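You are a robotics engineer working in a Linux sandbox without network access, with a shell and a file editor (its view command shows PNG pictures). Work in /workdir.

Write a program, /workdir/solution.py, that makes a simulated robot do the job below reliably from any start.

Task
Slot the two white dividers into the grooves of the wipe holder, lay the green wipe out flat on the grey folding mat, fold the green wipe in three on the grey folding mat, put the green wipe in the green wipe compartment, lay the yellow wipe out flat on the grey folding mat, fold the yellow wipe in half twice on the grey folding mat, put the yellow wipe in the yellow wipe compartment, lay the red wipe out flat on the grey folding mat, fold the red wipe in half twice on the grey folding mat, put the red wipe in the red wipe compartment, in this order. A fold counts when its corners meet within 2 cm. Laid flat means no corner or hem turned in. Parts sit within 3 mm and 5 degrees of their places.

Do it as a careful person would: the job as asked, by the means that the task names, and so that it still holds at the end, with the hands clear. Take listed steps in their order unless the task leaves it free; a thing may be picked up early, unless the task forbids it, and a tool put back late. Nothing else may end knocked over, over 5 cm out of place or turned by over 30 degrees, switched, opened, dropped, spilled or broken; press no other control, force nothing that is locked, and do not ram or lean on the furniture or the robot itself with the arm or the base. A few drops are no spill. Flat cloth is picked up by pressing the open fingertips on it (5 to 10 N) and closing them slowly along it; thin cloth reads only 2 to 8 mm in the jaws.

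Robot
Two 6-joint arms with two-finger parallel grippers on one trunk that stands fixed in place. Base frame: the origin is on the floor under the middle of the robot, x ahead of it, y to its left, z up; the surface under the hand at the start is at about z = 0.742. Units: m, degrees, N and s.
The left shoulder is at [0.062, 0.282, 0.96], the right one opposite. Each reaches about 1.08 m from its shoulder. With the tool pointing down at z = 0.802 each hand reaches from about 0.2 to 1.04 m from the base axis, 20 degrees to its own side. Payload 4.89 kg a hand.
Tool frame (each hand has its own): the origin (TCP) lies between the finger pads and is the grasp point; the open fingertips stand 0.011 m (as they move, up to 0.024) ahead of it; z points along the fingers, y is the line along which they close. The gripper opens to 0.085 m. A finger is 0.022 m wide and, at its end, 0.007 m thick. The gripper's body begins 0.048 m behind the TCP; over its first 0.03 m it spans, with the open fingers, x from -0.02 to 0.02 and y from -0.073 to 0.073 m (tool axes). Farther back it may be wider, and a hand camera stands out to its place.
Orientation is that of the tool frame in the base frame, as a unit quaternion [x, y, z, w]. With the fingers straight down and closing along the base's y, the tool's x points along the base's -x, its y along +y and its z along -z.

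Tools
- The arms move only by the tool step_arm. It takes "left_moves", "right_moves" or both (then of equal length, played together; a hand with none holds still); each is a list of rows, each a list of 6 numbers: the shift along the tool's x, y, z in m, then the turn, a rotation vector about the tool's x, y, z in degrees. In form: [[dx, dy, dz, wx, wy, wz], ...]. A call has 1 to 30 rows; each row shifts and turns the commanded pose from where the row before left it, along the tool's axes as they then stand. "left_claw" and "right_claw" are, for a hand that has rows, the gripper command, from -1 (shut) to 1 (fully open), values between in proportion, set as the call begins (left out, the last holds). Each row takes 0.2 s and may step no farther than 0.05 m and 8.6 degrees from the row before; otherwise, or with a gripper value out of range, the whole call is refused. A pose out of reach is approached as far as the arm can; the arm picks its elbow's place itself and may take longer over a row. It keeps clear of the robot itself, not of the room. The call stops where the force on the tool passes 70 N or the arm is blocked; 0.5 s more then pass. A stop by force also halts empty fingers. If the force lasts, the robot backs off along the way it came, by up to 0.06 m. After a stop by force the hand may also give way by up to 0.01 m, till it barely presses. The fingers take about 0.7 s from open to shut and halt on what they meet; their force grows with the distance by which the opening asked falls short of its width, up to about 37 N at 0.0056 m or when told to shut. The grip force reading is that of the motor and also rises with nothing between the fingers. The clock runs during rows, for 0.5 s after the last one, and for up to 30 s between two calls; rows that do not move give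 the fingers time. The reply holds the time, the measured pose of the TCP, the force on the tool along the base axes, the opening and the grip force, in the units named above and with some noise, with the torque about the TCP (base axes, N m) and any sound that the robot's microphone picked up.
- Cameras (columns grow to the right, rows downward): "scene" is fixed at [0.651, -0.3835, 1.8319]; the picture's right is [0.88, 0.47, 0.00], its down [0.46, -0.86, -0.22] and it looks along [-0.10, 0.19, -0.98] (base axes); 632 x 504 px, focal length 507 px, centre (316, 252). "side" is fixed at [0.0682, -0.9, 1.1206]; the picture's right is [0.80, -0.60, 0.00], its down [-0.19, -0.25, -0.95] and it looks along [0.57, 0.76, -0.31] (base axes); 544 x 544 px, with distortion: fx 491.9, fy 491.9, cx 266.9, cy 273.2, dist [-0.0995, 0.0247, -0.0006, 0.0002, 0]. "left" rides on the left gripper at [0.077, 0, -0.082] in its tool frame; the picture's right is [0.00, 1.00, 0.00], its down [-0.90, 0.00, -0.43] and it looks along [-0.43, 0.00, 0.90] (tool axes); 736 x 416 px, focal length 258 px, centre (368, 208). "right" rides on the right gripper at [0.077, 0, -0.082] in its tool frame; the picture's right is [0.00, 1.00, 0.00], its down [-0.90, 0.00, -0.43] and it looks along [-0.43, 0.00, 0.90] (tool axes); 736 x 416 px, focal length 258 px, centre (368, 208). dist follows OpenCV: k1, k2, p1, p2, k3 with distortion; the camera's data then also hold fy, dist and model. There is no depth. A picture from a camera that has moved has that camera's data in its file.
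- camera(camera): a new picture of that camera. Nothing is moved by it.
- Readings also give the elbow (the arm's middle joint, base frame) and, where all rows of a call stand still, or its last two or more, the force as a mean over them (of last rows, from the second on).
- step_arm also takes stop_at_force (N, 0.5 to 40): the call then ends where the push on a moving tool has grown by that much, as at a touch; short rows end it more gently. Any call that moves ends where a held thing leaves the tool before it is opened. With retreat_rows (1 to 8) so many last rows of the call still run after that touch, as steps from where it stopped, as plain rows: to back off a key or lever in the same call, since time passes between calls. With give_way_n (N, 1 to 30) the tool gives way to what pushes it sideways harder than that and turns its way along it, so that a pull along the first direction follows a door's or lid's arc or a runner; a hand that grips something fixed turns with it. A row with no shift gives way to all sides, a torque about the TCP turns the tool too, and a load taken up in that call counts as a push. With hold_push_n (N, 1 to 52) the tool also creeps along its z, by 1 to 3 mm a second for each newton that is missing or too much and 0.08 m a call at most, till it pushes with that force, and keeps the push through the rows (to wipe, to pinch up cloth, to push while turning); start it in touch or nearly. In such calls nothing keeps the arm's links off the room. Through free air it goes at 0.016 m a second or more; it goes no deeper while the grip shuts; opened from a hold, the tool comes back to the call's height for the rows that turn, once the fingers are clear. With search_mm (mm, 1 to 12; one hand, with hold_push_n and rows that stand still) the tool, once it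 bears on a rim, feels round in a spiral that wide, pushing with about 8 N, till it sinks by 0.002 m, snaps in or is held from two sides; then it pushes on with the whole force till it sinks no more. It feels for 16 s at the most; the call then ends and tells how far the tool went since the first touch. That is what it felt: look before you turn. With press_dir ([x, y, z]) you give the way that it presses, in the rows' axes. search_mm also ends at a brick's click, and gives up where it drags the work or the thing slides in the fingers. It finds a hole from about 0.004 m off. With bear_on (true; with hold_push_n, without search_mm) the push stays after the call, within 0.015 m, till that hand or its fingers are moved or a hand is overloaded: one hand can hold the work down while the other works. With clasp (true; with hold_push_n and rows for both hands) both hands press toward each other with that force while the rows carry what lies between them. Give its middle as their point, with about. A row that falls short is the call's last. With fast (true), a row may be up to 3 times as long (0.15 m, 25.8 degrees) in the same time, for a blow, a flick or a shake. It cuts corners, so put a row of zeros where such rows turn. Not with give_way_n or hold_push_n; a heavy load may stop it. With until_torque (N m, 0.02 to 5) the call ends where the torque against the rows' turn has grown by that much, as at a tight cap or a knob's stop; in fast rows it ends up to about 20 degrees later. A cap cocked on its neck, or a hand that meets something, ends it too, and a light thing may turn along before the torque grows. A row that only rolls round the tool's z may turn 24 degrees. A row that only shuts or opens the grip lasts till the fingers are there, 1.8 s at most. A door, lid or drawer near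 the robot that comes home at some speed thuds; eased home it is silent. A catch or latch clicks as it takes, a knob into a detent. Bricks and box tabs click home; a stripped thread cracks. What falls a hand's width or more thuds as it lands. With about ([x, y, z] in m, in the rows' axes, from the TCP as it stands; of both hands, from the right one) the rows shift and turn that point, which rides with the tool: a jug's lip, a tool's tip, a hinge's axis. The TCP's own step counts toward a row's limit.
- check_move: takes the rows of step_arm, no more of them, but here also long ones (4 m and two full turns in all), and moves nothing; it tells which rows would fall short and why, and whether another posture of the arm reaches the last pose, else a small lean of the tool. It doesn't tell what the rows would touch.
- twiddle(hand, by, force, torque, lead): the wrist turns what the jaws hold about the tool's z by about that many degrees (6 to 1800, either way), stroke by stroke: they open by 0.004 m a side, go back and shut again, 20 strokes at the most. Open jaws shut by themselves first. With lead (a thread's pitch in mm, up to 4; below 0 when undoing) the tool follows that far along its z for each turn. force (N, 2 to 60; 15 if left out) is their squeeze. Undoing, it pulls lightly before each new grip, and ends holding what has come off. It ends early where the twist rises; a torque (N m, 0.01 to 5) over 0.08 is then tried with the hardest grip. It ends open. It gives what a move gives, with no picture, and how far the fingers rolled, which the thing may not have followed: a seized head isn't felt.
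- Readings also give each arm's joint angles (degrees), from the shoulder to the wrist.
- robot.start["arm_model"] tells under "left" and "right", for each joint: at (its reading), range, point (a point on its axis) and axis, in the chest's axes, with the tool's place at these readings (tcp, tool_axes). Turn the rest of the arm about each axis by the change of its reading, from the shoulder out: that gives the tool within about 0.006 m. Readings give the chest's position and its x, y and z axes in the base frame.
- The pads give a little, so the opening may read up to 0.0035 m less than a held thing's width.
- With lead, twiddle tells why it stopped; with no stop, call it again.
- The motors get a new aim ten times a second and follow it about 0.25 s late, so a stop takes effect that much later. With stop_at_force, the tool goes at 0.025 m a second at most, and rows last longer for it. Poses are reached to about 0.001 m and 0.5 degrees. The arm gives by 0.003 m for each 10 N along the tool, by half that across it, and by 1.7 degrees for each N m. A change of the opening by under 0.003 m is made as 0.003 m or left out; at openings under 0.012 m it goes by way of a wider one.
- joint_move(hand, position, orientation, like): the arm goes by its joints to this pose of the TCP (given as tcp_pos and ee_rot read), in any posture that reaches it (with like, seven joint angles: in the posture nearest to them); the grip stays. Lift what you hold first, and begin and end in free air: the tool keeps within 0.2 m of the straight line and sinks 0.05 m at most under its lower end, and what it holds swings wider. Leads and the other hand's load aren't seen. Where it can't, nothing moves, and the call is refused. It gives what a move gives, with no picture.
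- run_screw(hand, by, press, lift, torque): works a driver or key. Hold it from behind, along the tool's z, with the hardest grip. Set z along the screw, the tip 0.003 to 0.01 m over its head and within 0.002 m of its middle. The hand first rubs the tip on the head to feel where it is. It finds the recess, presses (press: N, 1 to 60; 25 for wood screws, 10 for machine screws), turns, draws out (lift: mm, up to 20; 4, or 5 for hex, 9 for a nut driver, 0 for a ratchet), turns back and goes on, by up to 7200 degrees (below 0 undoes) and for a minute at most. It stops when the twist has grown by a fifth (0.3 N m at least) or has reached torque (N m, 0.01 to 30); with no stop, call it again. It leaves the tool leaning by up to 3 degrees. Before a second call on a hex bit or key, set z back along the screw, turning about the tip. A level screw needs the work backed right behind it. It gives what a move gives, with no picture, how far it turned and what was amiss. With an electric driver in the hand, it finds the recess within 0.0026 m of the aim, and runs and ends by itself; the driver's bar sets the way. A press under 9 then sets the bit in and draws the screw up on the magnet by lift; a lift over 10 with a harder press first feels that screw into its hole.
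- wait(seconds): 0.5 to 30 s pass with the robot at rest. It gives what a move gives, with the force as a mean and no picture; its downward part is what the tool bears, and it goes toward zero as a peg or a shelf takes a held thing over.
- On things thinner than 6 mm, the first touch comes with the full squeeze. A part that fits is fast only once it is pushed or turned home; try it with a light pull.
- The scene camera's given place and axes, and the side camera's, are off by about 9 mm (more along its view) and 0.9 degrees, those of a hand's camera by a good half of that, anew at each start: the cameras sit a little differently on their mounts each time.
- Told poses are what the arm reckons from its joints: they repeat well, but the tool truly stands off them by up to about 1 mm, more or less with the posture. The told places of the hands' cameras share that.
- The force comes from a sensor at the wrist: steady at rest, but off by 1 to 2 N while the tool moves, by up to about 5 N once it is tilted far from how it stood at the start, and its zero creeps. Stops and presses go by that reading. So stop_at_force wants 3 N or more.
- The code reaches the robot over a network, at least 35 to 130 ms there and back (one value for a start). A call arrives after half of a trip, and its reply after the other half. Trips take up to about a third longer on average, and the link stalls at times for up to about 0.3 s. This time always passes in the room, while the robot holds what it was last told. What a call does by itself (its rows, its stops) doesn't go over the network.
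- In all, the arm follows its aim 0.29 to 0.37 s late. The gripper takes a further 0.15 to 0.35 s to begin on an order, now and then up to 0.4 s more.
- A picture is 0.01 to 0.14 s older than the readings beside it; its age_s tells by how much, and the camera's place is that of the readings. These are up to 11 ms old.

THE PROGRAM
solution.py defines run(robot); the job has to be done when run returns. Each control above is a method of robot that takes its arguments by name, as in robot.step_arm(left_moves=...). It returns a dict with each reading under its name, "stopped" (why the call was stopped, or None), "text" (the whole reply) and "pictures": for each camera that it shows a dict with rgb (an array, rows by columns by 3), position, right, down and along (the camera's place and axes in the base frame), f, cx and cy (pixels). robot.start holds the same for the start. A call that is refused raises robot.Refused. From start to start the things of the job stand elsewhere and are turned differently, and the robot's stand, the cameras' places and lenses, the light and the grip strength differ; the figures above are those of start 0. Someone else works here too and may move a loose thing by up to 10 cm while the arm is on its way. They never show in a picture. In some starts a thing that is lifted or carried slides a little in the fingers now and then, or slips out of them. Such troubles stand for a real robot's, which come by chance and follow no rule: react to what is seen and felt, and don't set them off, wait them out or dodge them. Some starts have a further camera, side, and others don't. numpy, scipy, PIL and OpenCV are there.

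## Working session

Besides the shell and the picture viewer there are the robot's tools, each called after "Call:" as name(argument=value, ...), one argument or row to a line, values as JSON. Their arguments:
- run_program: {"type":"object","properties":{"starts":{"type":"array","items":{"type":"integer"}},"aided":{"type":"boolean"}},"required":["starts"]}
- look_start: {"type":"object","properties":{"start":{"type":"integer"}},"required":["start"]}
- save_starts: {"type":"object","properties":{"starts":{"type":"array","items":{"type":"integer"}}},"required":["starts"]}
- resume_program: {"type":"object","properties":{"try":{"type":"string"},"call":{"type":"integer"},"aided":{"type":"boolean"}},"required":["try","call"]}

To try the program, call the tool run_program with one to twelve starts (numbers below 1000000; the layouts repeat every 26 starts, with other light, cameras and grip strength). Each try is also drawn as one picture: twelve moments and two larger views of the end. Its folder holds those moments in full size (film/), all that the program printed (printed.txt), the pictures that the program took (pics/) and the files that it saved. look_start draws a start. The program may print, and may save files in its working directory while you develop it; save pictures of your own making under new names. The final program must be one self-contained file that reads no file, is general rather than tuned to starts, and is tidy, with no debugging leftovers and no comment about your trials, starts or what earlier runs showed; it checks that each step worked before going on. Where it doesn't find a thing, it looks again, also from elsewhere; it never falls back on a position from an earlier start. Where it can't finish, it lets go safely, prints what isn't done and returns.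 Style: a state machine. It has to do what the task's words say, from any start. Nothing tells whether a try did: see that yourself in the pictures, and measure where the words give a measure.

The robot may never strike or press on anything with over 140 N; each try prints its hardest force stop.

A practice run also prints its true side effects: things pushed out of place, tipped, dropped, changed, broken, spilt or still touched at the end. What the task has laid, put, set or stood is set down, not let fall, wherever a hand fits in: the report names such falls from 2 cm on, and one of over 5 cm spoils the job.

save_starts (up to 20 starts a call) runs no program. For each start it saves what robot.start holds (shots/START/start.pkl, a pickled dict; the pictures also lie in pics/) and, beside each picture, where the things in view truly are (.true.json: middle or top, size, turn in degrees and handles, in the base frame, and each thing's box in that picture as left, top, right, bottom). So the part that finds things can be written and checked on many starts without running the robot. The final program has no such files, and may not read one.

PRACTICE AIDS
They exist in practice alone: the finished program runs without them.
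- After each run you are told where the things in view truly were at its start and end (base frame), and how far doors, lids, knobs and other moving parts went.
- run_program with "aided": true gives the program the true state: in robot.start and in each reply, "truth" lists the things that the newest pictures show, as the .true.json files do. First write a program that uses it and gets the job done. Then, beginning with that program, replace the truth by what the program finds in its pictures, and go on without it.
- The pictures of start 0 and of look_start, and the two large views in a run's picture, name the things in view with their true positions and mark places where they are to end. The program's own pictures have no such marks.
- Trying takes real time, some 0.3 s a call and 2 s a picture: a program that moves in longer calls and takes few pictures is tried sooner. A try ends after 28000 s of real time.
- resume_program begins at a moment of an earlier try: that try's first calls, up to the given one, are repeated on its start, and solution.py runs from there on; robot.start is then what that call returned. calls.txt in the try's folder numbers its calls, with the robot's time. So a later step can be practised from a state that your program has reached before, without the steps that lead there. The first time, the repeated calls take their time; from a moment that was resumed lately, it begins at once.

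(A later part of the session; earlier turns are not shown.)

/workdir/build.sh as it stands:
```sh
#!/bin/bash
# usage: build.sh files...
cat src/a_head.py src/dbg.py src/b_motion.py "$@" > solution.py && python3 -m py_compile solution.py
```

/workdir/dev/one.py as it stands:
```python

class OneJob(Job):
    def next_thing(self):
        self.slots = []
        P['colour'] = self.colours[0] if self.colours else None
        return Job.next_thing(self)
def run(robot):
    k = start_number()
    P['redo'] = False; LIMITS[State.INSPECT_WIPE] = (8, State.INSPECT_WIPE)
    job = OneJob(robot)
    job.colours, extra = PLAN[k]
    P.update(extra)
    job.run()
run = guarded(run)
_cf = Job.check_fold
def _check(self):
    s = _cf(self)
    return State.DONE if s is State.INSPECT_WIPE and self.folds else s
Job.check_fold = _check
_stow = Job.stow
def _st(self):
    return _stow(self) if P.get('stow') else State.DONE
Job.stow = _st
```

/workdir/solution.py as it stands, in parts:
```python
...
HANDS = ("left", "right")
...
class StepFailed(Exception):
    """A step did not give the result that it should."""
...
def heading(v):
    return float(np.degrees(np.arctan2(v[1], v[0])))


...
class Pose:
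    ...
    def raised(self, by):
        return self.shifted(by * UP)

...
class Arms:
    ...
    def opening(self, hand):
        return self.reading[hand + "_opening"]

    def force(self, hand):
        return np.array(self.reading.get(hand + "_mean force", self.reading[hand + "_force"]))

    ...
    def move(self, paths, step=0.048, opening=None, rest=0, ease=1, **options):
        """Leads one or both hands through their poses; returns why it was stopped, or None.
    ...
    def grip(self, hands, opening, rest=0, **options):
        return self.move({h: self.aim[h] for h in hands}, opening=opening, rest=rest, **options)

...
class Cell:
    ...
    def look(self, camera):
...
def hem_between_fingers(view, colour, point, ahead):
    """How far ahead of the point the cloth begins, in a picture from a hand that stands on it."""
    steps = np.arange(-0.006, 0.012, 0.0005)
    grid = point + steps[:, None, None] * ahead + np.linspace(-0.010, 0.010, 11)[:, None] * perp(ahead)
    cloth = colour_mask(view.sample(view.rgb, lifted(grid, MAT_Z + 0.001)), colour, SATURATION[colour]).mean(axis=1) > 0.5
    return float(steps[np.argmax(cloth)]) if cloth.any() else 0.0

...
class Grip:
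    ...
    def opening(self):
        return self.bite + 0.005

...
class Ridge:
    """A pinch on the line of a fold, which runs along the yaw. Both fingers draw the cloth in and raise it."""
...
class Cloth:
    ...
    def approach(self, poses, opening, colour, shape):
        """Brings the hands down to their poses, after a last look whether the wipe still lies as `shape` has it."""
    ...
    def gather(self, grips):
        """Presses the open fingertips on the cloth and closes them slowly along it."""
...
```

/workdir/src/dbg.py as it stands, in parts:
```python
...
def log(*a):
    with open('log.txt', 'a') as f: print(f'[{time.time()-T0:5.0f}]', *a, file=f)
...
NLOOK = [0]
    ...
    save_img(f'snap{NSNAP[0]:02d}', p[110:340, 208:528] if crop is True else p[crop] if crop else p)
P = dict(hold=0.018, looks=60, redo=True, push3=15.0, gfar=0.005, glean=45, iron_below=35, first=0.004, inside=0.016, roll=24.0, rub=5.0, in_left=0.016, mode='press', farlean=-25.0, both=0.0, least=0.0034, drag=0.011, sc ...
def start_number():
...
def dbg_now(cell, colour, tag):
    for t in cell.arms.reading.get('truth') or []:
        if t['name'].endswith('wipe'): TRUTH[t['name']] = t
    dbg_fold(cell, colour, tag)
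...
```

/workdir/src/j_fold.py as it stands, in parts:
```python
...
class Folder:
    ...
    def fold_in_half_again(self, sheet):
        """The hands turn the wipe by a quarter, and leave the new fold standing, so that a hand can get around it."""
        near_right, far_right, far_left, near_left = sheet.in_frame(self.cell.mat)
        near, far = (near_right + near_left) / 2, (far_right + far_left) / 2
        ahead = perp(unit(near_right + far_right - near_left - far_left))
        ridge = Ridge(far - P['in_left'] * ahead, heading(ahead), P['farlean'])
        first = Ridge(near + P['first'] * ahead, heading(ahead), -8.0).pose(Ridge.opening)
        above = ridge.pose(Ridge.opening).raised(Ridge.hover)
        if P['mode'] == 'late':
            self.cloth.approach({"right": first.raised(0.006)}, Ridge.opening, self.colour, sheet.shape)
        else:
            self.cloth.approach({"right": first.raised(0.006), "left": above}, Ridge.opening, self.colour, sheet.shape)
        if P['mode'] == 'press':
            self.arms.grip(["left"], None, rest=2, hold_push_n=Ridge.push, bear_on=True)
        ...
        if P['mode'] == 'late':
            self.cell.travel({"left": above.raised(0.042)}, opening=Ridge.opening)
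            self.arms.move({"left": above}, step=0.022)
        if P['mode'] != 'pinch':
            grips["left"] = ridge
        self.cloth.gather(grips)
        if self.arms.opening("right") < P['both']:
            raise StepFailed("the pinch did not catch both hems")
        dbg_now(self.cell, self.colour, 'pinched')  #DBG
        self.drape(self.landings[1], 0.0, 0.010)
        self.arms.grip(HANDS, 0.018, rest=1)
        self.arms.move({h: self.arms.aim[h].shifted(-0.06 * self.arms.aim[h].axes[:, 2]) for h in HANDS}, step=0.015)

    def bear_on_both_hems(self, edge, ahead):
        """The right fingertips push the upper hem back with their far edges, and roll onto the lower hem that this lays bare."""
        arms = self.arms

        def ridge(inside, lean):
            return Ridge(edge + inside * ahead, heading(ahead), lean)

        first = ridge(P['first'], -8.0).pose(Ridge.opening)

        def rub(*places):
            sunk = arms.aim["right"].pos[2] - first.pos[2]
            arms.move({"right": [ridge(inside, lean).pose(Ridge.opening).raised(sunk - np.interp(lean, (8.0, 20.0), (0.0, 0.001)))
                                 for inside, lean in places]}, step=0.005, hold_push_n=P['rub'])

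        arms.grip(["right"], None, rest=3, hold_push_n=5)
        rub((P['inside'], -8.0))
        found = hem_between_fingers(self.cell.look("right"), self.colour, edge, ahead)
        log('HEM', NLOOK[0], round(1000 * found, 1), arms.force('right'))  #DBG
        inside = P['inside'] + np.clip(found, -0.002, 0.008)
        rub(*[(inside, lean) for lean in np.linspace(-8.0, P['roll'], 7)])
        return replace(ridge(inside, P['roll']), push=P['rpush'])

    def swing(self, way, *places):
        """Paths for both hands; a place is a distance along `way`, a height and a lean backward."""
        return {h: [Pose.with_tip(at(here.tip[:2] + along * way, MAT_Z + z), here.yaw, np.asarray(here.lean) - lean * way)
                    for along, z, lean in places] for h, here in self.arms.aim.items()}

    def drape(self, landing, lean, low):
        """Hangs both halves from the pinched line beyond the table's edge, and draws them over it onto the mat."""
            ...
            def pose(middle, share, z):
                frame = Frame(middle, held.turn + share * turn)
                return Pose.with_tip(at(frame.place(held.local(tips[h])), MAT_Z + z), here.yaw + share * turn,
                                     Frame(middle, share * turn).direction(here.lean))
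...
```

Call:
run_program(
  starts=[22],
  aided=true,
)

```text
start 22: the program ran to its end; ended at 5 s after 72 calls; force stops 0; side effects: none; picture: runs/097_start22/film.png
truly, at the start (base frame, m): white divider middle [0.701, -0.365, 0.78], turned -90.0 degrees; white divider middle [0.745, -0.365, 0.78], turned -90.0 degrees; green wipe middle [0.773, 0.044, 0.754], its own corners [[0.785, 0.085, 0.741], [0.719, 0.136, 0.751], [0.746, -0.054, 0.741], [0.843, -0.058, 0.743]], 34% lying open; grey folding mat top [0.488, -0.005, 0.741], turned -90.0 degrees; green wipe compartment top [0.594, -0.373, 0.744], turned -90.0 degrees; yellow wipe middle [0.43, 0.308, 0.756], its own corners [[0.41, 0.272, 0.741], [0.478, 0.209, 0.756], [0.455, 0.411, 0.741], [0.35, 0.363, 0.742]], 28% lying open; yellow wipe compartment top [0.432, -0.287, 0.744], turned -90.0 degrees; red wipe middle [0.723, 0.383, 0.755], its own corners [[0.694, 0.367, 0.741], [0.645, 0.306, 0.748], [0.828, 0.4, 0.741], [0.799, 0.49, 0.742]], 35% lying open; red wipe compartment top [0.432, -0.459, 0.744], turned -90.0 degrees
truly, at the end (base frame, m): white divider middle [0.701, -0.365, 0.78], turned -90.0 degrees; white divider middle [0.745, -0.365, 0.78], turned -90.0 degrees; green wipe middle [0.773, 0.044, 0.754], its own corners [[0.785, 0.085, 0.741], [0.719, 0.136, 0.751], [0.746, -0.054, 0.741], [0.843, -0.058, 0.743]], 34% lying open; grey folding mat top [0.488, -0.005, 0.741], turned -90.0 degrees; green wipe compartment top [0.594, -0.373, 0.744], turned -90.0 degrees; yellow wipe middle [0.43, 0.308, 0.756], its own corners [[0.41, 0.272, 0.741], [0.478, 0.209, 0.756], [0.455, 0.411, 0.741], [0.35, 0.363, 0.742]], 28% lying open; yellow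 wipe compartment top [0.432, -0.287, 0.744], turned -90.0 degrees; red wipe middle [0.723, 0.383, 0.755], its own corners [[0.694, 0.367, 0.741], [0.645, 0.306, 0.748], [0.828, 0.4, 0.741], [0.799, 0.49, 0.742]], 35% lying open; red wipe compartment top [0.432, -0.459, 0.744], turned -90.0 degrees
0.47 -0.03 0.0 24,-25:ok 24,-12:ok 24,0:ok 24,8:ok 16,-12:ok 16,0:ok 10,-10:ok 10,0:MEET 0,0:MEET -8,-25:ok -8,-15:MEET -8,-5:MEET
0.47 -0.03 180.0 24,-25:ok 24,-12:ok 24,0:ok 24,8:ok 16,-12:ok 16,0:ok 10,-10:ok 10,0:MEET 0,0:MEET -8,-25:ok -8,-15:MEET -8,-5:MEET
0.47 -0.03 -180.0 24,-25:x 24,-12:MEET 24,0:MEET 24,8:MEET 16,-12:MEET 16,0:MEET 10,-10:MEET 10,0:MEET 0,0:MEET -8,-25:x -8,-15:MEET -8,-5:MEET
0.53 -0.09 0.0 24,-25:ok 24,-12:ok 24,0:ok 24,8:ok 16,-12:ok 16,0:ok 10,-10:ok 10,0:ok 0,0:MEET -8,-25:ok -8,-15:MEET -8,-5:MEET
0.53 -0.09 180.0 24,-25:ok 24,-12:ok 24,0:ok 24,8:ok 16,-12:ok 16,0:ok 10,-10:ok 10,0:ok 0,0:MEET -8,-25:ok -8,-15:MEET -8,-5:MEET
0.53 -0.09 -180.0 24,-25:x 24,-12:MEET 24,0:MEET 24,8:MEET 16,-12:MEET 16,0:MEET 10,-10:MEET 10,0:MEET 0,0:MEET -8,-25:x -8,-15:x -8,-5:MEET
```

```bash
cd /workdir && python3 - <<'E'
p='src/j_fold.py'; s=open(p).read()
old=s[s.index("        ridge = Ridge(far - P['in_left']"):s.index("        dbg_now(self.cell, self.colour, 'pinched')  #DBG\n        self.drape(self.landings[1]")]
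new='''        self.cloth.gather(self.bear_on_both_hems(near, far, ahead, sheet.shape))
        if self.arms.opening("right") < P['both']:
            raise StepFailed("the pinch did not catch both hems")
'''
s=s.replace(old,new)
old=s[s.index("    def bear_on_both_hems"):s.index("    def swing(")]
new='''    def bear_on_both_hems(self, near, far, ahead, shape):
        """While the left hand holds the first fold down, the right fingertips push the upper hem back
        with their far edges, and roll onto the lower hem that this lays bare."""
        arms = self.arms

        def ridges(inside, rolled):
            return {"right": Ridge(near + inside * ahead, heading(ahead), -8.0 + (P['roll'] + 8.0) * rolled),
                    "left": Ridge(far - P['in_left'] * ahead, heading(ahead), -25.0 + (P['farlean'] + 25.0) * rolled)}

        def rub(*places):
            sunk = {h: arms.aim[h].pos[2] - first[h].pos[2] for h in HANDS}
            stages = [ridges(*place) for place in places]
            arms.move({h: [stage[h].pose(Ridge.opening).raised(sunk[h] - np.interp(stage[h].lean, (8.0, 20.0), (0.0, 0.001)))
                           for stage in stages] for h in HANDS}, step=0.005, hold_push_n=P['rub'])

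        first = {h: ridge.pose(Ridge.opening) for h, ridge in ridges(P['first'], 0.0).items()}
        self.cloth.approach({h: pose.raised(0.006) for h, pose in first.items()}, Ridge.opening, self.colour, shape)
        arms.grip(HANDS, None, rest=3, hold_push_n=5)
        rub((P['inside'], 0.0))
        found = hem_between_fingers(self.cell.look("right"), self.colour, near, ahead)
        log('HEM', NLOOK[0], round(1000 * found, 1), arms.force('right'))  #DBG
        inside = P['inside'] + np.clip(found, -0.002, 0.008)
        rub(*[(inside, rolled) for rolled in np.linspace(0.0, 1.0, 7)])
        log('ROLLED', arms.force('right'), arms.force('left'))  #DBG
        return ridges(inside, 1.0)

'''
s=s.replace(old,new); open(p,'w').write(s)
p='src/dbg.py'; s=open(p).read()
s=s.replace("in_left=0.016, mode='press', farlean=-25.0,","in_left=0.014, farlean=-0.01,"); open(p,'w').write(s)
E
cat > dev/plan.py <<'E'
A, B = dict(), dict(roll=17.0)
PLAN = {41:(['red'],A), 48:(['red'],A), 9:(['red'],A), 35:(['red'],B), 27:(['red'],B), 22:(['red'],B), 23:(['red'],A), 5:(['red'],A), 24:(['red'],B), 15:(['red'],A), 49:(['red'],B), 1:(['red'],B)}
E
./build.sh src/[c-k]_*.py dev/plan.py dev/one.py && python3 -c "import ast;ast.parse(open('solution.py').read())"
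```

```text
(no output)
```

Call:
run_program(
  starts=[41,48,9,35,27,22,23,5,24,15,49,1],
  aided=true,
)

```text
start 41: the program ran to its end; ended at 198 s after 113 calls; force stops 0; side effects: none; picture: runs/098_start41/film.png
truly, at the start (base frame, m): white divider middle [0.801, -0.465, 0.78], turned -90.0 degrees; white divider middle [0.845, -0.465, 0.78], turned -90.0 degrees; green wipe middle [0.879, -0.055, 0.755], its own corners [[0.899, -0.02, 0.741], [0.836, 0.043, 0.754], [0.821, -0.149, 0.741], [0.955, -0.166, 0.743]], 35% lying open; grey folding mat top [0.588, -0.105, 0.741], turned -90.0 degrees; green wipe compartment top [0.694, -0.473, 0.744], turned -90.0 degrees; yellow wipe middle [0.502, 0.266, 0.754], its own corners [[0.509, 0.233, 0.741], [0.572, 0.181, 0.751], [0.485, 0.322, 0.751], [0.423, 0.372, 0.742]], 31% lying open; yellow wipe compartment top [0.532, -0.387, 0.744], turned -90.0 degrees; red wipe middle [0.824, 0.27, 0.757], its own corners [[0.802, 0.282, 0.741], [0.737, 0.228, 0.759], [0.847, 0.274, 0.764], [0.929, 0.318, 0.744]], 28% lying open; red wipe compartment top [0.532, -0.559, 0.744], turned -90.0 degrees
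truly, at the end (base frame, m): white divider middle [0.801, -0.465, 0.78], turned -90.0 degrees; white divider middle [0.845, -0.465, 0.78], turned -90.0 degrees; green wipe middle [0.879, -0.055, 0.755], its own corners [[0.899, -0.02, 0.741], [0.836, 0.043, 0.754], [0.821, -0.149, 0.741], [0.955, -0.166, 0.743]], 35% lying open; grey folding mat top [0.588, -0.105, 0.741], turned -90.0 degrees; green wipe compartment top [0.694, -0.473, 0.744], turned -90.0 degrees; yellow wipe middle [0.502, 0.266, 0.754], its own corners [[0.509, 0.233, 0.741], [0.572, 0.181, 0.751], [0.485, 0.322, 0.751], [0.423, 0.372, 0.742]], 31% lying open; yellow wipe compartment top [0.532, -0.387, 0.744], turned -90.0 degrees; red wipe middle [0.544, -0.055, 0.746], its own corners [[0.485, -0.115, 0.756], [0.475, -0.119, 0.749], [0.476, -0.122, 0.742], [0.495, -0.125, 0.747]], 27% lying open; red wipe compartment top [0.532, -0.559, 0.744], turned -90.0 degrees
Not done: the red wipe

start 48: the program ran to its end; ended at 183 s after 113 calls; force stops 0; side effects: none; picture: runs/098_start48/film.png
truly, at the start (base frame, m): white divider middle [0.701, -0.365, 0.78], turned -90.0 degrees; white divider middle [0.745, -0.365, 0.78], turned -90.0 degrees; green wipe middle [0.773, 0.045, 0.754], its own corners [[0.785, 0.086, 0.741], [0.719, 0.136, 0.751], [0.746, -0.054, 0.741], [0.844, -0.058, 0.743]], 34% lying open; grey folding mat top [0.488, -0.005, 0.741], turned -90.0 degrees; green wipe compartment top [0.594, -0.373, 0.744], turned -90.0 degrees; yellow wipe middle [0.43, 0.308, 0.756], its own corners [[0.41, 0.272, 0.741], [0.478, 0.209, 0.756], [0.455, 0.411, 0.741], [0.35, 0.363, 0.742]], 28% lying open; yellow wipe compartment top [0.432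, -0.287, 0.744], turned -90.0 degrees; red wipe middle [0.723, 0.384, 0.755], its own corners [[0.694, 0.367, 0.741], [0.644, 0.306, 0.748], [0.828, 0.401, 0.741], [0.799, 0.49, 0.742]], 35% lying open; red wipe compartment top [0.432, -0.459, 0.744], turned -90.0 degrees
truly, at the end (base frame, m): white divider middle [0.701, -0.365, 0.78], turned -90.0 degrees; white divider middle [0.745, -0.365, 0.78], turned -90.0 degrees; green wipe middle [0.773, 0.045, 0.754], its own corners [[0.785, 0.086, 0.741], [0.719, 0.136, 0.751], [0.746, -0.054, 0.741], [0.844, -0.058, 0.743]], 34% lying open; grey folding mat top [0.488, -0.005, 0.741], turned -90.0 degrees; green wipe compartment top [0.594, -0.373, 0.744], turned -90.0 degrees; yellow wipe middle [0.431, 0.308, 0.756], its own corners [[0.41, 0.272, 0.741], [0.488, 0.214, 0.759], [0.455, 0.411, 0.741], [0.35, 0.363, 0.742]], 28% lying open; yellow wipe compartment top [0.432, -0.287, 0.744], turned -90.0 degrees; red wipe middle [0.513, -0.028, 0.747], its own corners [[0.452, -0.085, 0.742], [0.443, -0.081, 0.746], [0.441, -0.097, 0.742], [0.453, -0.097, 0.749]], 28% lying open; red wipe compartment top [0.432, -0.459, 0.744], turned -90.0 degrees
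Not done: the red wipe

start 9: the program ran to its end; ended at 185 s after 110 calls; force stops 0; side effects: none; picture: runs/098_start9/film.png
truly, at the start (base frame, m): white divider middle [0.851, -0.315, 0.78], turned -90.0 degrees; white divider middle [0.895, -0.315, 0.78], turned -90.0 degrees; green wipe middle [0.945, 0.1, 0.756], its own corners [[0.969, 0.131, 0.741], [0.907, 0.194, 0.763], [0.848, 0.034, 0.741], [0.963, -0.002, 0.745]], 31% lying open; grey folding mat top [0.638, 0.045, 0.741], turned -90.0 degrees; green wipe compartment top [0.744, -0.323, 0.744], turned -90.0 degrees; yellow wipe middle [0.548, 0.394, 0.756], its own corners [[0.52, 0.358, 0.741], [0.583, 0.293, 0.75], [0.608, 0.481, 0.741], [0.471, 0.508, 0.744]], 36% lying open; yellow wipe compartment top [0.582, -0.237, 0.744], turned -90.0 degrees; red wipe middle [0.806, 0.421, 0.756], its own corners [[0.778, 0.449, 0.741], [0.701, 0.412, 0.753], [0.884, 0.385, 0.742], [0.916, 0.487, 0.746]], 35% lying open; red wipe compartment top [0.582, -0.409, 0.744], turned -90.0 degrees
truly, at the end (base frame, m): white divider middle [0.851, -0.315, 0.78], turned -90.0 degrees; white divider middle [0.895, -0.315, 0.78], turned -90.0 degrees; green wipe middle [0.945, 0.1, 0.756], its own corners [[0.969, 0.131, 0.741], [0.907, 0.194, 0.763], [0.848, 0.034, 0.741], [0.963, -0.002, 0.745]], 31% lying open; grey folding mat top [0.638, 0.045, 0.741], turned -90.0 degrees; green wipe compartment top [0.744, -0.323, 0.744], turned -90.0 degrees; yellow wipe middle [0.548, 0.394, 0.756], its own corners [[0.52, 0.358, 0.741], [0.583, 0.293, 0.75], [0.608, 0.481, 0.741], [0.471, 0.508, 0.744]], 36% lying open; yellow wipe compartment top [0.582, -0.237, 0.744],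 turned -90.0 degrees; red wipe middle [0.546, 0.022, 0.753], its own corners [[0.471, 0.057, 0.742], [0.459, 0.028, 0.742], [0.503, -0.07, 0.742], [0.497, -0.06, 0.743]], 33% lying open; red wipe compartment top [0.582, -0.409, 0.744], turned -90.0 degrees
Not done: the red wipe

start 35: the program ran to its end; ended at 173 s after 110 calls; force stops 0; side effects: none; picture: runs/098_start35/film.png
truly, at the start (base frame, m): white divider middle [0.851, -0.315, 0.78], turned -90.0 degrees; white divider middle [0.895, -0.315, 0.78], turned -90.0 degrees; green wipe middle [0.945, 0.1, 0.756], its own corners [[0.969, 0.131, 0.741], [0.907, 0.194, 0.763], [0.848, 0.034, 0.741], [0.963, -0.002, 0.745]], 31% lying open; grey folding mat top [0.638, 0.045, 0.741], turned -90.0 degrees; green wipe compartment top [0.744, -0.323, 0.744], turned -90.0 degrees; yellow wipe middle [0.548, 0.394, 0.756], its own corners [[0.52, 0.358, 0.741], [0.583, 0.293, 0.75], [0.608, 0.481, 0.741], [0.471, 0.508, 0.744]], 36% lying open; yellow wipe compartment top [0.582, -0.237, 0.744], turned -90.0 degrees; red wipe middle [0.806, 0.421, 0.756], its own corners [[0.778, 0.449, 0.741], [0.701, 0.412, 0.753], [0.884, 0.385, 0.742], [0.916, 0.487, 0.746]], 35% lying open; red wipe compartment top [0.582, -0.409, 0.744], turned -90.0 degrees
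truly, at the end (base frame, m): white divider middle [0.851, -0.315, 0.78], turned -90.0 degrees; white divider middle [0.895, -0.315, 0.78], turned -90.0 degrees; green wipe middle [0.945, 0.1, 0.756], its own corners [[0.969, 0.131, 0.741], [0.907, 0.194, 0.763], [0.848, 0.034, 0.741], [0.963, -0.002, 0.745]], 31% lying open; grey folding mat top [0.638, 0.045, 0.741], turned -90.0 degrees; green wipe compartment top [0.744, -0.323, 0.744], turned -90.0 degrees; yellow wipe middle [0.548, 0.394, 0.756], its own corners [[0.52, 0.358, 0.741], [0.583, 0.293, 0.75], [0.608, 0.481, 0.741], [0.471, 0.508, 0.744]], 36% lying open; yellow wipe compartment top [0.582, -0.237, 0.744], turned -90.0 degrees; red wipe middle [0.561, -0.011, 0.746], its own corners [[0.501, -0.09, 0.745], [0.501, -0.079, 0.75], [0.507, -0.073, 0.742], [0.501, -0.08, 0.746]], 27% lying open; red wipe compartment top [0.582, -0.409, 0.744], turned -90.0 degrees
Not done: the red wipe

start 27: the program ran to its end; ended at 201 s after 128 calls; force stops 0; side effects: none; picture: runs/098_start27/film.png
truly, at the start (base frame, m): white divider middle [0.751, -0.365, 0.78], turned -90.0 degrees; white divider middle [0.795, -0.365, 0.78], turned -90.0 degrees; green wipe middle [0.838, 0.109, 0.756], its own corners [[0.867, 0.136, 0.741], [0.816, 0.206, 0.761], [0.777, 0.029, 0.741], [0.871, 0.016, 0.743]], 26% lying open; grey folding mat top [0.538, -0.005, 0.741], turned -90.0 degrees; green wipe compartment top [0.644, -0.373, 0.744], turned -90.0 degrees; yellow wipe middle [0.483, 0.299, 0.756], its own corners [[0.458, 0.273, 0.741], [0.521, 0.206, 0.758], [0.549, 0.387, 0.741], [0.451, 0.408, 0.742]], 30% lying open; yellow wipe compartment top [0.482, -0.287,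 0.744], turned -90.0 degrees; red wipe middle [0.72, 0.341, 0.755], its own corners [[0.682, 0.363, 0.741], [0.62, 0.293, 0.756], [0.81, 0.301, 0.741], [0.819, 0.417, 0.742]], 33% lying open; red wipe compartment top [0.482, -0.459, 0.744], turned -90.0 degrees
truly, at the end (base frame, m): white divider middle [0.751, -0.365, 0.78], turned -90.0 degrees; white divider middle [0.795, -0.365, 0.78], turned -90.0 degrees; green wipe middle [0.838, 0.109, 0.756], its own corners [[0.867, 0.136, 0.741], [0.816, 0.206, 0.761], [0.777, 0.029, 0.741], [0.871, 0.016, 0.743]], 26% lying open; grey folding mat top [0.538, -0.005, 0.741], turned -90.0 degrees; green wipe compartment top [0.644, -0.373, 0.744], turned -90.0 degrees; yellow wipe middle [0.483, 0.299, 0.756], its own corners [[0.458, 0.273, 0.741], [0.521, 0.206, 0.758], [0.549, 0.387, 0.741], [0.451, 0.408, 0.742]], 30% lying open; yellow wipe compartment top [0.482, -0.287, 0.744], turned -90.0 degrees; red wipe middle [0.552, -0.036, 0.746], its own corners [[0.488, -0.11, 0.746], [0.489, -0.106, 0.744], [0.501, -0.104, 0.743], [0.502, -0.112, 0.75]], 27% lying open; red wipe compartment top [0.482, -0.459, 0.744], turned -90.0 degrees
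spread: the wipe slipped from the fingers
Not done: the red wipe

start 22: the program ran to its end; ended at 169 s after 108 calls; force stops 0; side effects: none; picture: runs/098_start22/film.png
truly, at the start (base frame, m): white divider middle [0.701, -0.365, 0.78], turned -90.0 degrees; white divider middle [0.745, -0.365, 0.78], turned -90.0 degrees; green wipe middle [0.773, 0.044, 0.754], its own corners [[0.785, 0.085, 0.741], [0.719, 0.136, 0.751], [0.746, -0.054, 0.741], [0.843, -0.058, 0.743]], 34% lying open; grey folding mat top [0.488, -0.005, 0.741], turned -90.0 degrees; green wipe compartment top [0.594, -0.373, 0.744], turned -90.0 degrees; yellow wipe middle [0.43, 0.308, 0.756], its own corners [[0.41, 0.272, 0.741], [0.478, 0.209, 0.756], [0.455, 0.411, 0.741], [0.35, 0.363, 0.742]], 28% lying open; yellow wipe compartment top [0.432, -0.287, 0.744], turned -90.0 degrees; red wipe middle [0.723, 0.383, 0.755], its own corners [[0.694, 0.367, 0.741], [0.645, 0.306, 0.748], [0.828, 0.4, 0.741], [0.799, 0.49, 0.742]], 35% lying open; red wipe compartment top [0.432, -0.459, 0.744], turned -90.0 degrees
truly, at the end (base frame, m): white divider middle [0.701, -0.365, 0.78], turned -90.0 degrees; white divider middle [0.745, -0.365, 0.78], turned -90.0 degrees; green wipe middle [0.773, 0.044, 0.754], its own corners [[0.785, 0.085, 0.741], [0.719, 0.136, 0.751], [0.746, -0.054, 0.741], [0.843, -0.058, 0.743]], 34% lying open; grey folding mat top [0.488, -0.005, 0.741], turned -90.0 degrees; green wipe compartment top [0.594, -0.373, 0.744], turned -90.0 degrees; yellow wipe middle [0.43, 0.308, 0.756], its own corners [[0.41, 0.272, 0.741], [0.478, 0.208, 0.754], [0.455, 0.411, 0.741], [0.35, 0.363, 0.742]], 28% lying open; yellow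 wipe compartment top [0.432, -0.287, 0.744], turned -90.0 degrees; red wipe middle [0.506, 0.01, 0.747], its own corners [[0.443, 0.123, 0.745], [0.434, -0.098, 0.748], [0.431, -0.101, 0.747], [0.443, 0.129, 0.743]], 43% lying open; red wipe compartment top [0.432, -0.459, 0.744], turned -90.0 degrees
Not done: the red wipe

start 23: the program ran to its end; ended at 136 s after 91 calls; force stops 0; side effects: none; picture: runs/098_start23/film.png
truly, at the start (base frame, m): white divider middle [0.751, -0.465, 0.78], turned -90.0 degrees; white divider middle [0.795, -0.465, 0.78], turned -90.0 degrees; green wipe middle [0.848, 0.019, 0.757], its own corners [[0.874, 0.054, 0.741], [0.816, 0.109, 0.757], [0.859, -0.016, 0.741], [0.899, -0.078, 0.743]], 25% lying open; grey folding mat top [0.538, -0.105, 0.741], turned -90.0 degrees; green wipe compartment top [0.644, -0.473, 0.744], turned -90.0 degrees; yellow wipe middle [0.479, 0.278, 0.757], its own corners [[0.471, 0.247, 0.741], [0.559, 0.216, 0.751], [0.514, 0.382, 0.741], [0.384, 0.355, 0.741]], 33% lying open; yellow wipe compartment top [0.482, -0.387, 0.744], turned -90.0 degrees; red wipe middle [0.72, 0.24, 0.755], its own corners [[0.682, 0.263, 0.741], [0.62, 0.193, 0.756], [0.81, 0.2, 0.741], [0.819, 0.316, 0.742]], 33% lying open; red wipe compartment top [0.482, -0.559, 0.744], turned -90.0 degrees
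truly, at the end (base frame, m): white divider middle [0.751, -0.465, 0.78], turned -90.0 degrees; white divider middle [0.795, -0.465, 0.78], turned -90.0 degrees; green wipe middle [0.848, 0.019, 0.757], its own corners [[0.874, 0.054, 0.741], [0.816, 0.109, 0.757], [0.859, -0.016, 0.741], [0.899, -0.078, 0.743]], 25% lying open; grey folding mat top [0.538, -0.105, 0.741], turned -90.0 degrees; green wipe compartment top [0.644, -0.473, 0.744], turned -90.0 degrees; yellow wipe middle [0.479, 0.278, 0.757], its own corners [[0.471, 0.247, 0.741], [0.559, 0.216, 0.751], [0.514, 0.382, 0.741], [0.384, 0.355, 0.741]], 33% lying open; yellow wipe compartment top [0.482, -0.387, 0.744], turned -90.0 degrees; red wipe middle [0.542, -0.053, 0.746], its own corners [[0.476, -0.123, 0.746], [0.487, -0.12, 0.742], [0.482, -0.121, 0.75], [0.475, -0.113, 0.747]], 27% lying open; red wipe compartment top [0.482, -0.559, 0.744], turned -90.0 degrees
Not done: the red wipe

start 5: the program ran to its end; ended at 227 s after 140 calls; force stops 0; side effects: none; picture: runs/098_start5/film.png
truly, at the start (base frame, m): white divider middle [0.801, -0.365, 0.78], turned -90.0 degrees; white divider middle [0.845, -0.365, 0.78], turned -90.0 degrees; green wipe middle [0.883, 0.09, 0.757], its own corners [[0.896, 0.126, 0.741], [0.83, 0.182, 0.761], [0.881, -0.026, 0.75], [0.893, 0.008, 0.741]], 28% lying open; grey folding mat top [0.588, -0.005, 0.741], turned -90.0 degrees; green wipe compartment top [0.694, -0.373, 0.744], turned -90.0 degrees; yellow wipe middle [0.545, 0.321, 0.755], its own corners [[0.543, 0.292, 0.741], [0.601, 0.228, 0.755], [0.515, 0.383, 0.743], [0.524, 0.403, 0.741]], 26% lying open; yellow wipe compartment top [0.532, -0.287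, 0.744], turned -90.0 degrees; red wipe middle [0.814, 0.385, 0.754], its own corners [[0.773, 0.41, 0.741], [0.715, 0.346, 0.751], [0.909, 0.335, 0.741], [0.929, 0.454, 0.743]], 33% lying open; red wipe compartment top [0.532, -0.459, 0.744], turned -90.0 degrees
truly, at the end (base frame, m): white divider middle [0.801, -0.365, 0.78], turned -90.0 degrees; white divider middle [0.845, -0.365, 0.78], turned -90.0 degrees; green wipe middle [0.883, 0.09, 0.757], its own corners [[0.896, 0.126, 0.741], [0.83, 0.182, 0.761], [0.881, -0.026, 0.75], [0.893, 0.008, 0.741]], 28% lying open; grey folding mat top [0.588, -0.005, 0.741], turned -90.0 degrees; green wipe compartment top [0.694, -0.373, 0.744], turned -90.0 degrees; yellow wipe middle [0.545, 0.321, 0.755], its own corners [[0.543, 0.292, 0.741], [0.601, 0.228, 0.755], [0.515, 0.383, 0.743], [0.524, 0.403, 0.741]], 26% lying open; yellow wipe compartment top [0.532, -0.287, 0.744], turned -90.0 degrees; red wipe middle [0.548, -0.034, 0.748], its own corners [[0.489, -0.105, 0.75], [0.498, -0.112, 0.742], [0.503, -0.105, 0.742], [0.47, -0.072, 0.755]], 26% lying open; red wipe compartment top [0.532, -0.459, 0.744], turned -90.0 degrees
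Not done: the red wipe

start 24: the program ran to its end; ended at 216 s after 127 calls; force stops 0; side effects: none; picture: runs/098_start24/film.png
truly, at the start (base frame, m): white divider middle [0.801, -0.465, 0.78], turned -90.0 degrees; white divider middle [0.845, -0.465, 0.78], turned -90.0 degrees; green wipe middle [0.909, 0.005, 0.755], its own corners [[0.916, 0.046, 0.741], [0.874, 0.11, 0.754], [0.9, -0.082, 0.745], [0.988, -0.037, 0.743]], 29% lying open; grey folding mat top [0.588, -0.105, 0.741], turned -90.0 degrees; green wipe compartment top [0.694, -0.473, 0.744], turned -90.0 degrees; yellow wipe middle [0.526, 0.265, 0.755], its own corners [[0.499, 0.227, 0.741], [0.56, 0.16, 0.755], [0.589, 0.354, 0.741], [0.443, 0.379, 0.743]], 38% lying open; yellow wipe compartment top [0.532, -0.387, 0.744], turned -90.0 degrees; red wipe middle [0.77, 0.24, 0.755], its own corners [[0.732, 0.263, 0.741], [0.67, 0.193, 0.756], [0.86, 0.2, 0.741], [0.869, 0.316, 0.742]], 33% lying open; red wipe compartment top [0.532, -0.559, 0.744], turned -90.0 degrees
truly, at the end (base frame, m): white divider middle [0.801, -0.465, 0.78], turned -90.0 degrees; white divider middle [0.845, -0.465, 0.78], turned -90.0 degrees; green wipe middle [0.909, 0.005, 0.755], its own corners [[0.916, 0.046, 0.741], [0.874, 0.11, 0.754], [0.9, -0.082, 0.745], [0.988, -0.037, 0.743]], 29% lying open; grey folding mat top [0.588, -0.105, 0.741], turned -90.0 degrees; green wipe compartment top [0.694, -0.473, 0.744], turned -90.0 degrees; yellow wipe middle [0.526, 0.265, 0.755], its own corners [[0.499, 0.227, 0.741], [0.56, 0.16, 0.755], [0.589, 0.354, 0.741], [0.443, 0.379, 0.743]], 38% lying open; yellow wipe compartment top [0.532, -0.387, 0.744], turned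 -90.0 degrees; red wipe middle [0.543, -0.065, 0.748], its own corners [[0.491, -0.149, 0.744], [0.491, -0.145, 0.743], [0.493, -0.12, 0.742], [0.493, -0.136, 0.752]], 26% lying open; red wipe compartment top [0.532, -0.559, 0.744], turned -90.0 degrees
Not done: the red wipe

start 15: the program ran to its end; ended at 186 s after 111 calls; force stops 0; side effects: none; picture: runs/098_start15/film.png
truly, at the start (base frame, m): white divider middle [0.801, -0.465, 0.78], turned -90.0 degrees; white divider middle [0.845, -0.465, 0.78], turned -90.0 degrees; green wipe middle [0.879, -0.055, 0.755], its own corners [[0.899, -0.019, 0.741], [0.836, 0.044, 0.754], [0.821, -0.149, 0.741], [0.955, -0.166, 0.743]], 35% lying open; grey folding mat top [0.588, -0.105, 0.741], turned -90.0 degrees; green wipe compartment top [0.694, -0.473, 0.744], turned -90.0 degrees; yellow wipe middle [0.502, 0.266, 0.754], its own corners [[0.509, 0.233, 0.741], [0.572, 0.181, 0.751], [0.485, 0.322, 0.751], [0.422, 0.372, 0.742]], 31% lying open; yellow wipe compartment top [0.532, -0.387, 0.744], turned -90.0 degrees; red wipe middle [0.824, 0.271, 0.757], its own corners [[0.801, 0.282, 0.741], [0.737, 0.229, 0.759], [0.847, 0.274, 0.764], [0.929, 0.318, 0.744]], 28% lying open; red wipe compartment top [0.532, -0.559, 0.744], turned -90.0 degrees
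truly, at the end (base frame, m): white divider middle [0.801, -0.465, 0.78], turned -90.0 degrees; white divider middle [0.845, -0.465, 0.78], turned -90.0 degrees; green wipe middle [0.879, -0.055, 0.755], its own corners [[0.899, -0.019, 0.741], [0.836, 0.044, 0.754], [0.821, -0.149, 0.741], [0.955, -0.166, 0.743]], 35% lying open; grey folding mat top [0.588, -0.105, 0.741], turned -90.0 degrees; green wipe compartment top [0.694, -0.473, 0.744], turned -90.0 degrees; yellow wipe middle [0.502, 0.266, 0.754], its own corners [[0.509, 0.233, 0.741], [0.572, 0.181, 0.751], [0.485, 0.322, 0.751], [0.422, 0.372, 0.742]], 31% lying open; yellow wipe compartment top [0.532, -0.387, 0.744], turned -90.0 degrees; red wipe middle [0.544, -0.062, 0.747], its own corners [[0.481, -0.108, 0.762], [0.476, -0.128, 0.747], [0.489, -0.142, 0.754], [0.508, -0.139, 0.75]], 28% lying open; red wipe compartment top [0.532, -0.559, 0.744], turned -90.0 degrees
Not done: the red wipe

start 49: the program ran to its end; ended at 204 s after 125 calls; force stops 0; side effects: none; picture: runs/098_start49/film.png
truly, at the start (base frame, m): white divider middle [0.751, -0.465, 0.78], turned -90.0 degrees; white divider middle [0.795, -0.465, 0.78], turned -90.0 degrees; green wipe middle [0.848, 0.02, 0.757], its own corners [[0.874, 0.055, 0.741], [0.815, 0.109, 0.757], [0.859, -0.016, 0.741], [0.899, -0.077, 0.743]], 25% lying open; grey folding mat top [0.538, -0.105, 0.741], turned -90.0 degrees; green wipe compartment top [0.644, -0.473, 0.744], turned -90.0 degrees; yellow wipe middle [0.479, 0.278, 0.757], its own corners [[0.471, 0.247, 0.741], [0.559, 0.216, 0.751], [0.514, 0.382, 0.741], [0.384, 0.355, 0.741]], 33% lying open; yellow wipe compartment top [0.482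, -0.387, 0.744], turned -90.0 degrees; red wipe middle [0.72, 0.241, 0.755], its own corners [[0.682, 0.263, 0.741], [0.62, 0.193, 0.756], [0.81, 0.201, 0.741], [0.819, 0.317, 0.742]], 33% lying open; red wipe compartment top [0.482, -0.559, 0.744], turned -90.0 degrees
truly, at the end (base frame, m): white divider middle [0.751, -0.465, 0.78], turned -90.0 degrees; white divider middle [0.795, -0.465, 0.78], turned -90.0 degrees; green wipe middle [0.848, 0.02, 0.757], its own corners [[0.874, 0.055, 0.741], [0.815, 0.109, 0.757], [0.859, -0.016, 0.741], [0.899, -0.077, 0.743]], 25% lying open; grey folding mat top [0.538, -0.105, 0.741], turned -90.0 degrees; green wipe compartment top [0.644, -0.473, 0.744], turned -90.0 degrees; yellow wipe middle [0.479, 0.278, 0.757], its own corners [[0.471, 0.247, 0.741], [0.559, 0.216, 0.751], [0.514, 0.382, 0.741], [0.384, 0.355, 0.741]], 33% lying open; yellow wipe compartment top [0.482, -0.387, 0.744], turned -90.0 degrees; red wipe middle [0.541, -0.061, 0.749], its own corners [[0.481, -0.138, 0.742], [0.48, -0.129, 0.743], [0.482, -0.108, 0.742], [0.481, -0.126, 0.753]], 25% lying open; red wipe compartment top [0.482, -0.559, 0.744], turned -90.0 degrees
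Not done: the red wipe

start 1: the program ran to its end; ended at 151 s after 93 calls; force stops 0; side effects: none; picture: runs/098_start1/film.png
truly, at the start (base frame, m): white divider middle [0.751, -0.365, 0.78], turned -90.0 degrees; white divider middle [0.795, -0.365, 0.78], turned -90.0 degrees; green wipe middle [0.838, 0.109, 0.756], its own corners [[0.867, 0.136, 0.741], [0.816, 0.205, 0.761], [0.777, 0.029, 0.741], [0.871, 0.015, 0.743]], 26% lying open; grey folding mat top [0.538, -0.005, 0.741], turned -90.0 degrees; green wipe compartment top [0.644, -0.373, 0.744], turned -90.0 degrees; yellow wipe middle [0.483, 0.298, 0.756], its own corners [[0.459, 0.273, 0.741], [0.521, 0.205, 0.758], [0.55, 0.387, 0.741], [0.451, 0.408, 0.742]], 30% lying open; yellow wipe compartment top [0.482, -0.287, 0.744], turned -90.0 degrees; red wipe middle [0.72, 0.34, 0.755], its own corners [[0.682, 0.363, 0.741], [0.62, 0.293, 0.756], [0.81, 0.3, 0.741], [0.819, 0.416, 0.742]], 33% lying open; red wipe compartment top [0.482, -0.459, 0.744], turned -90.0 degrees
truly, at the end (base frame, m): white divider middle [0.751, -0.365, 0.78], turned -90.0 degrees; white divider middle [0.795, -0.365, 0.78], turned -90.0 degrees; green wipe middle [0.838, 0.109, 0.756], its own corners [[0.867, 0.136, 0.741], [0.816, 0.205, 0.761], [0.777, 0.029, 0.741], [0.871, 0.015, 0.743]], 26% lying open; grey folding mat top [0.538, -0.005, 0.741], turned -90.0 degrees; green wipe compartment top [0.644, -0.373, 0.744], turned -90.0 degrees; yellow wipe middle [0.483, 0.298, 0.756], its own corners [[0.459, 0.273, 0.741], [0.521, 0.205, 0.758], [0.55, 0.387, 0.741], [0.451, 0.408, 0.742]], 30% lying open; yellow wipe compartment top [0.482, -0.287, 0.744], turned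 -90.0 degrees; red wipe middle [0.548, -0.044, 0.747], its own corners [[0.505, -0.129, 0.742], [0.504, -0.105, 0.742], [0.5, -0.125, 0.75], [0.499, -0.129, 0.742]], 27% lying open; red wipe compartment top [0.482, -0.459, 0.744], turned -90.0 degrees
Not done: the red wipe
```

```bash
cd /workdir && ls src dev old runs | head -150 && wc -l src/*
```

```text
dev:
base0.py
brief.sh
closeups.py
common.py
div.py
e1.py
e10.py
e11.py
e12.py
e13.py
e14.py
e15.py
e16.py
e17.py
e18.py
e19.py
e2.py
e20.py
e21.py
e22.py
e23.py
e24.py
e25.py
e26.py
e27.py
e28.py
e29.py
e3.py
e30.py
e31.py
e32.py
e33.py
e34.py
e35.py
e36.py
e37.py
e38.py
e4.py
e40.py
e5.py
e6.py
e7.py
e8.py
e9.py
folds.py
full.py
guard.py
hems.py
lab0.py
lab1.py
lab2.py
last.sh
lastn.sh
load.py
mont.py
one.py
pick.py
plan.py
r2.py
restore.py
ridges.py
snaps.py
sq.py
stage2.py
strip.py
tents.py
tops.py
trace.py
x_common.py
xp.py
xv.py

old:
src_v1
src_v2
src_v3
src_v4
src_v5
src_v6
src_v7
src_v8
src_v9

runs:
003_start0
004_start0
005_start0
005_start1
005_start2
006_start0
006_start1
006_start12
006_start14
006_start19
006_start2
006_start3
006_start4
006_start5
006_start6
006_start7
006_start8
007_start0
007_start1
007_start14
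007_start2
007_start8
007_start9
008_start9
009_start9
010_start9
011_start0
011_start1
011_start2
011_start3
011_start4
011_start5
012_start0
013_start0
014_start0
015_start0
016_start0
017_start0
018_start0
019_start0
020_start0
020_start14
020_start22
020_start3
020_start8
020_start9
021_start0
022_start0
023_start0
024_start0
025_start1
025_start22
025_start3
025_start4
025_start5
025_start9
026_start3
027_start3
028_start0
029_start0
030_start0
031_start0
032_start0
033_start22
034_start22
   53 src/a_head.py
  181 src/b_motion.py
  113 src/c_camera.py
  161 src/d_survey.py
   73 src/dbg.py
  110 src/e_cell.py
  164 src/f_dividers.py
  133 src/g_shape.py
  211 src/h_cloth.py
  199 src/i_flat.py
  260 src/j_fold.py
  181 src/k_job.py
 1839 total
```

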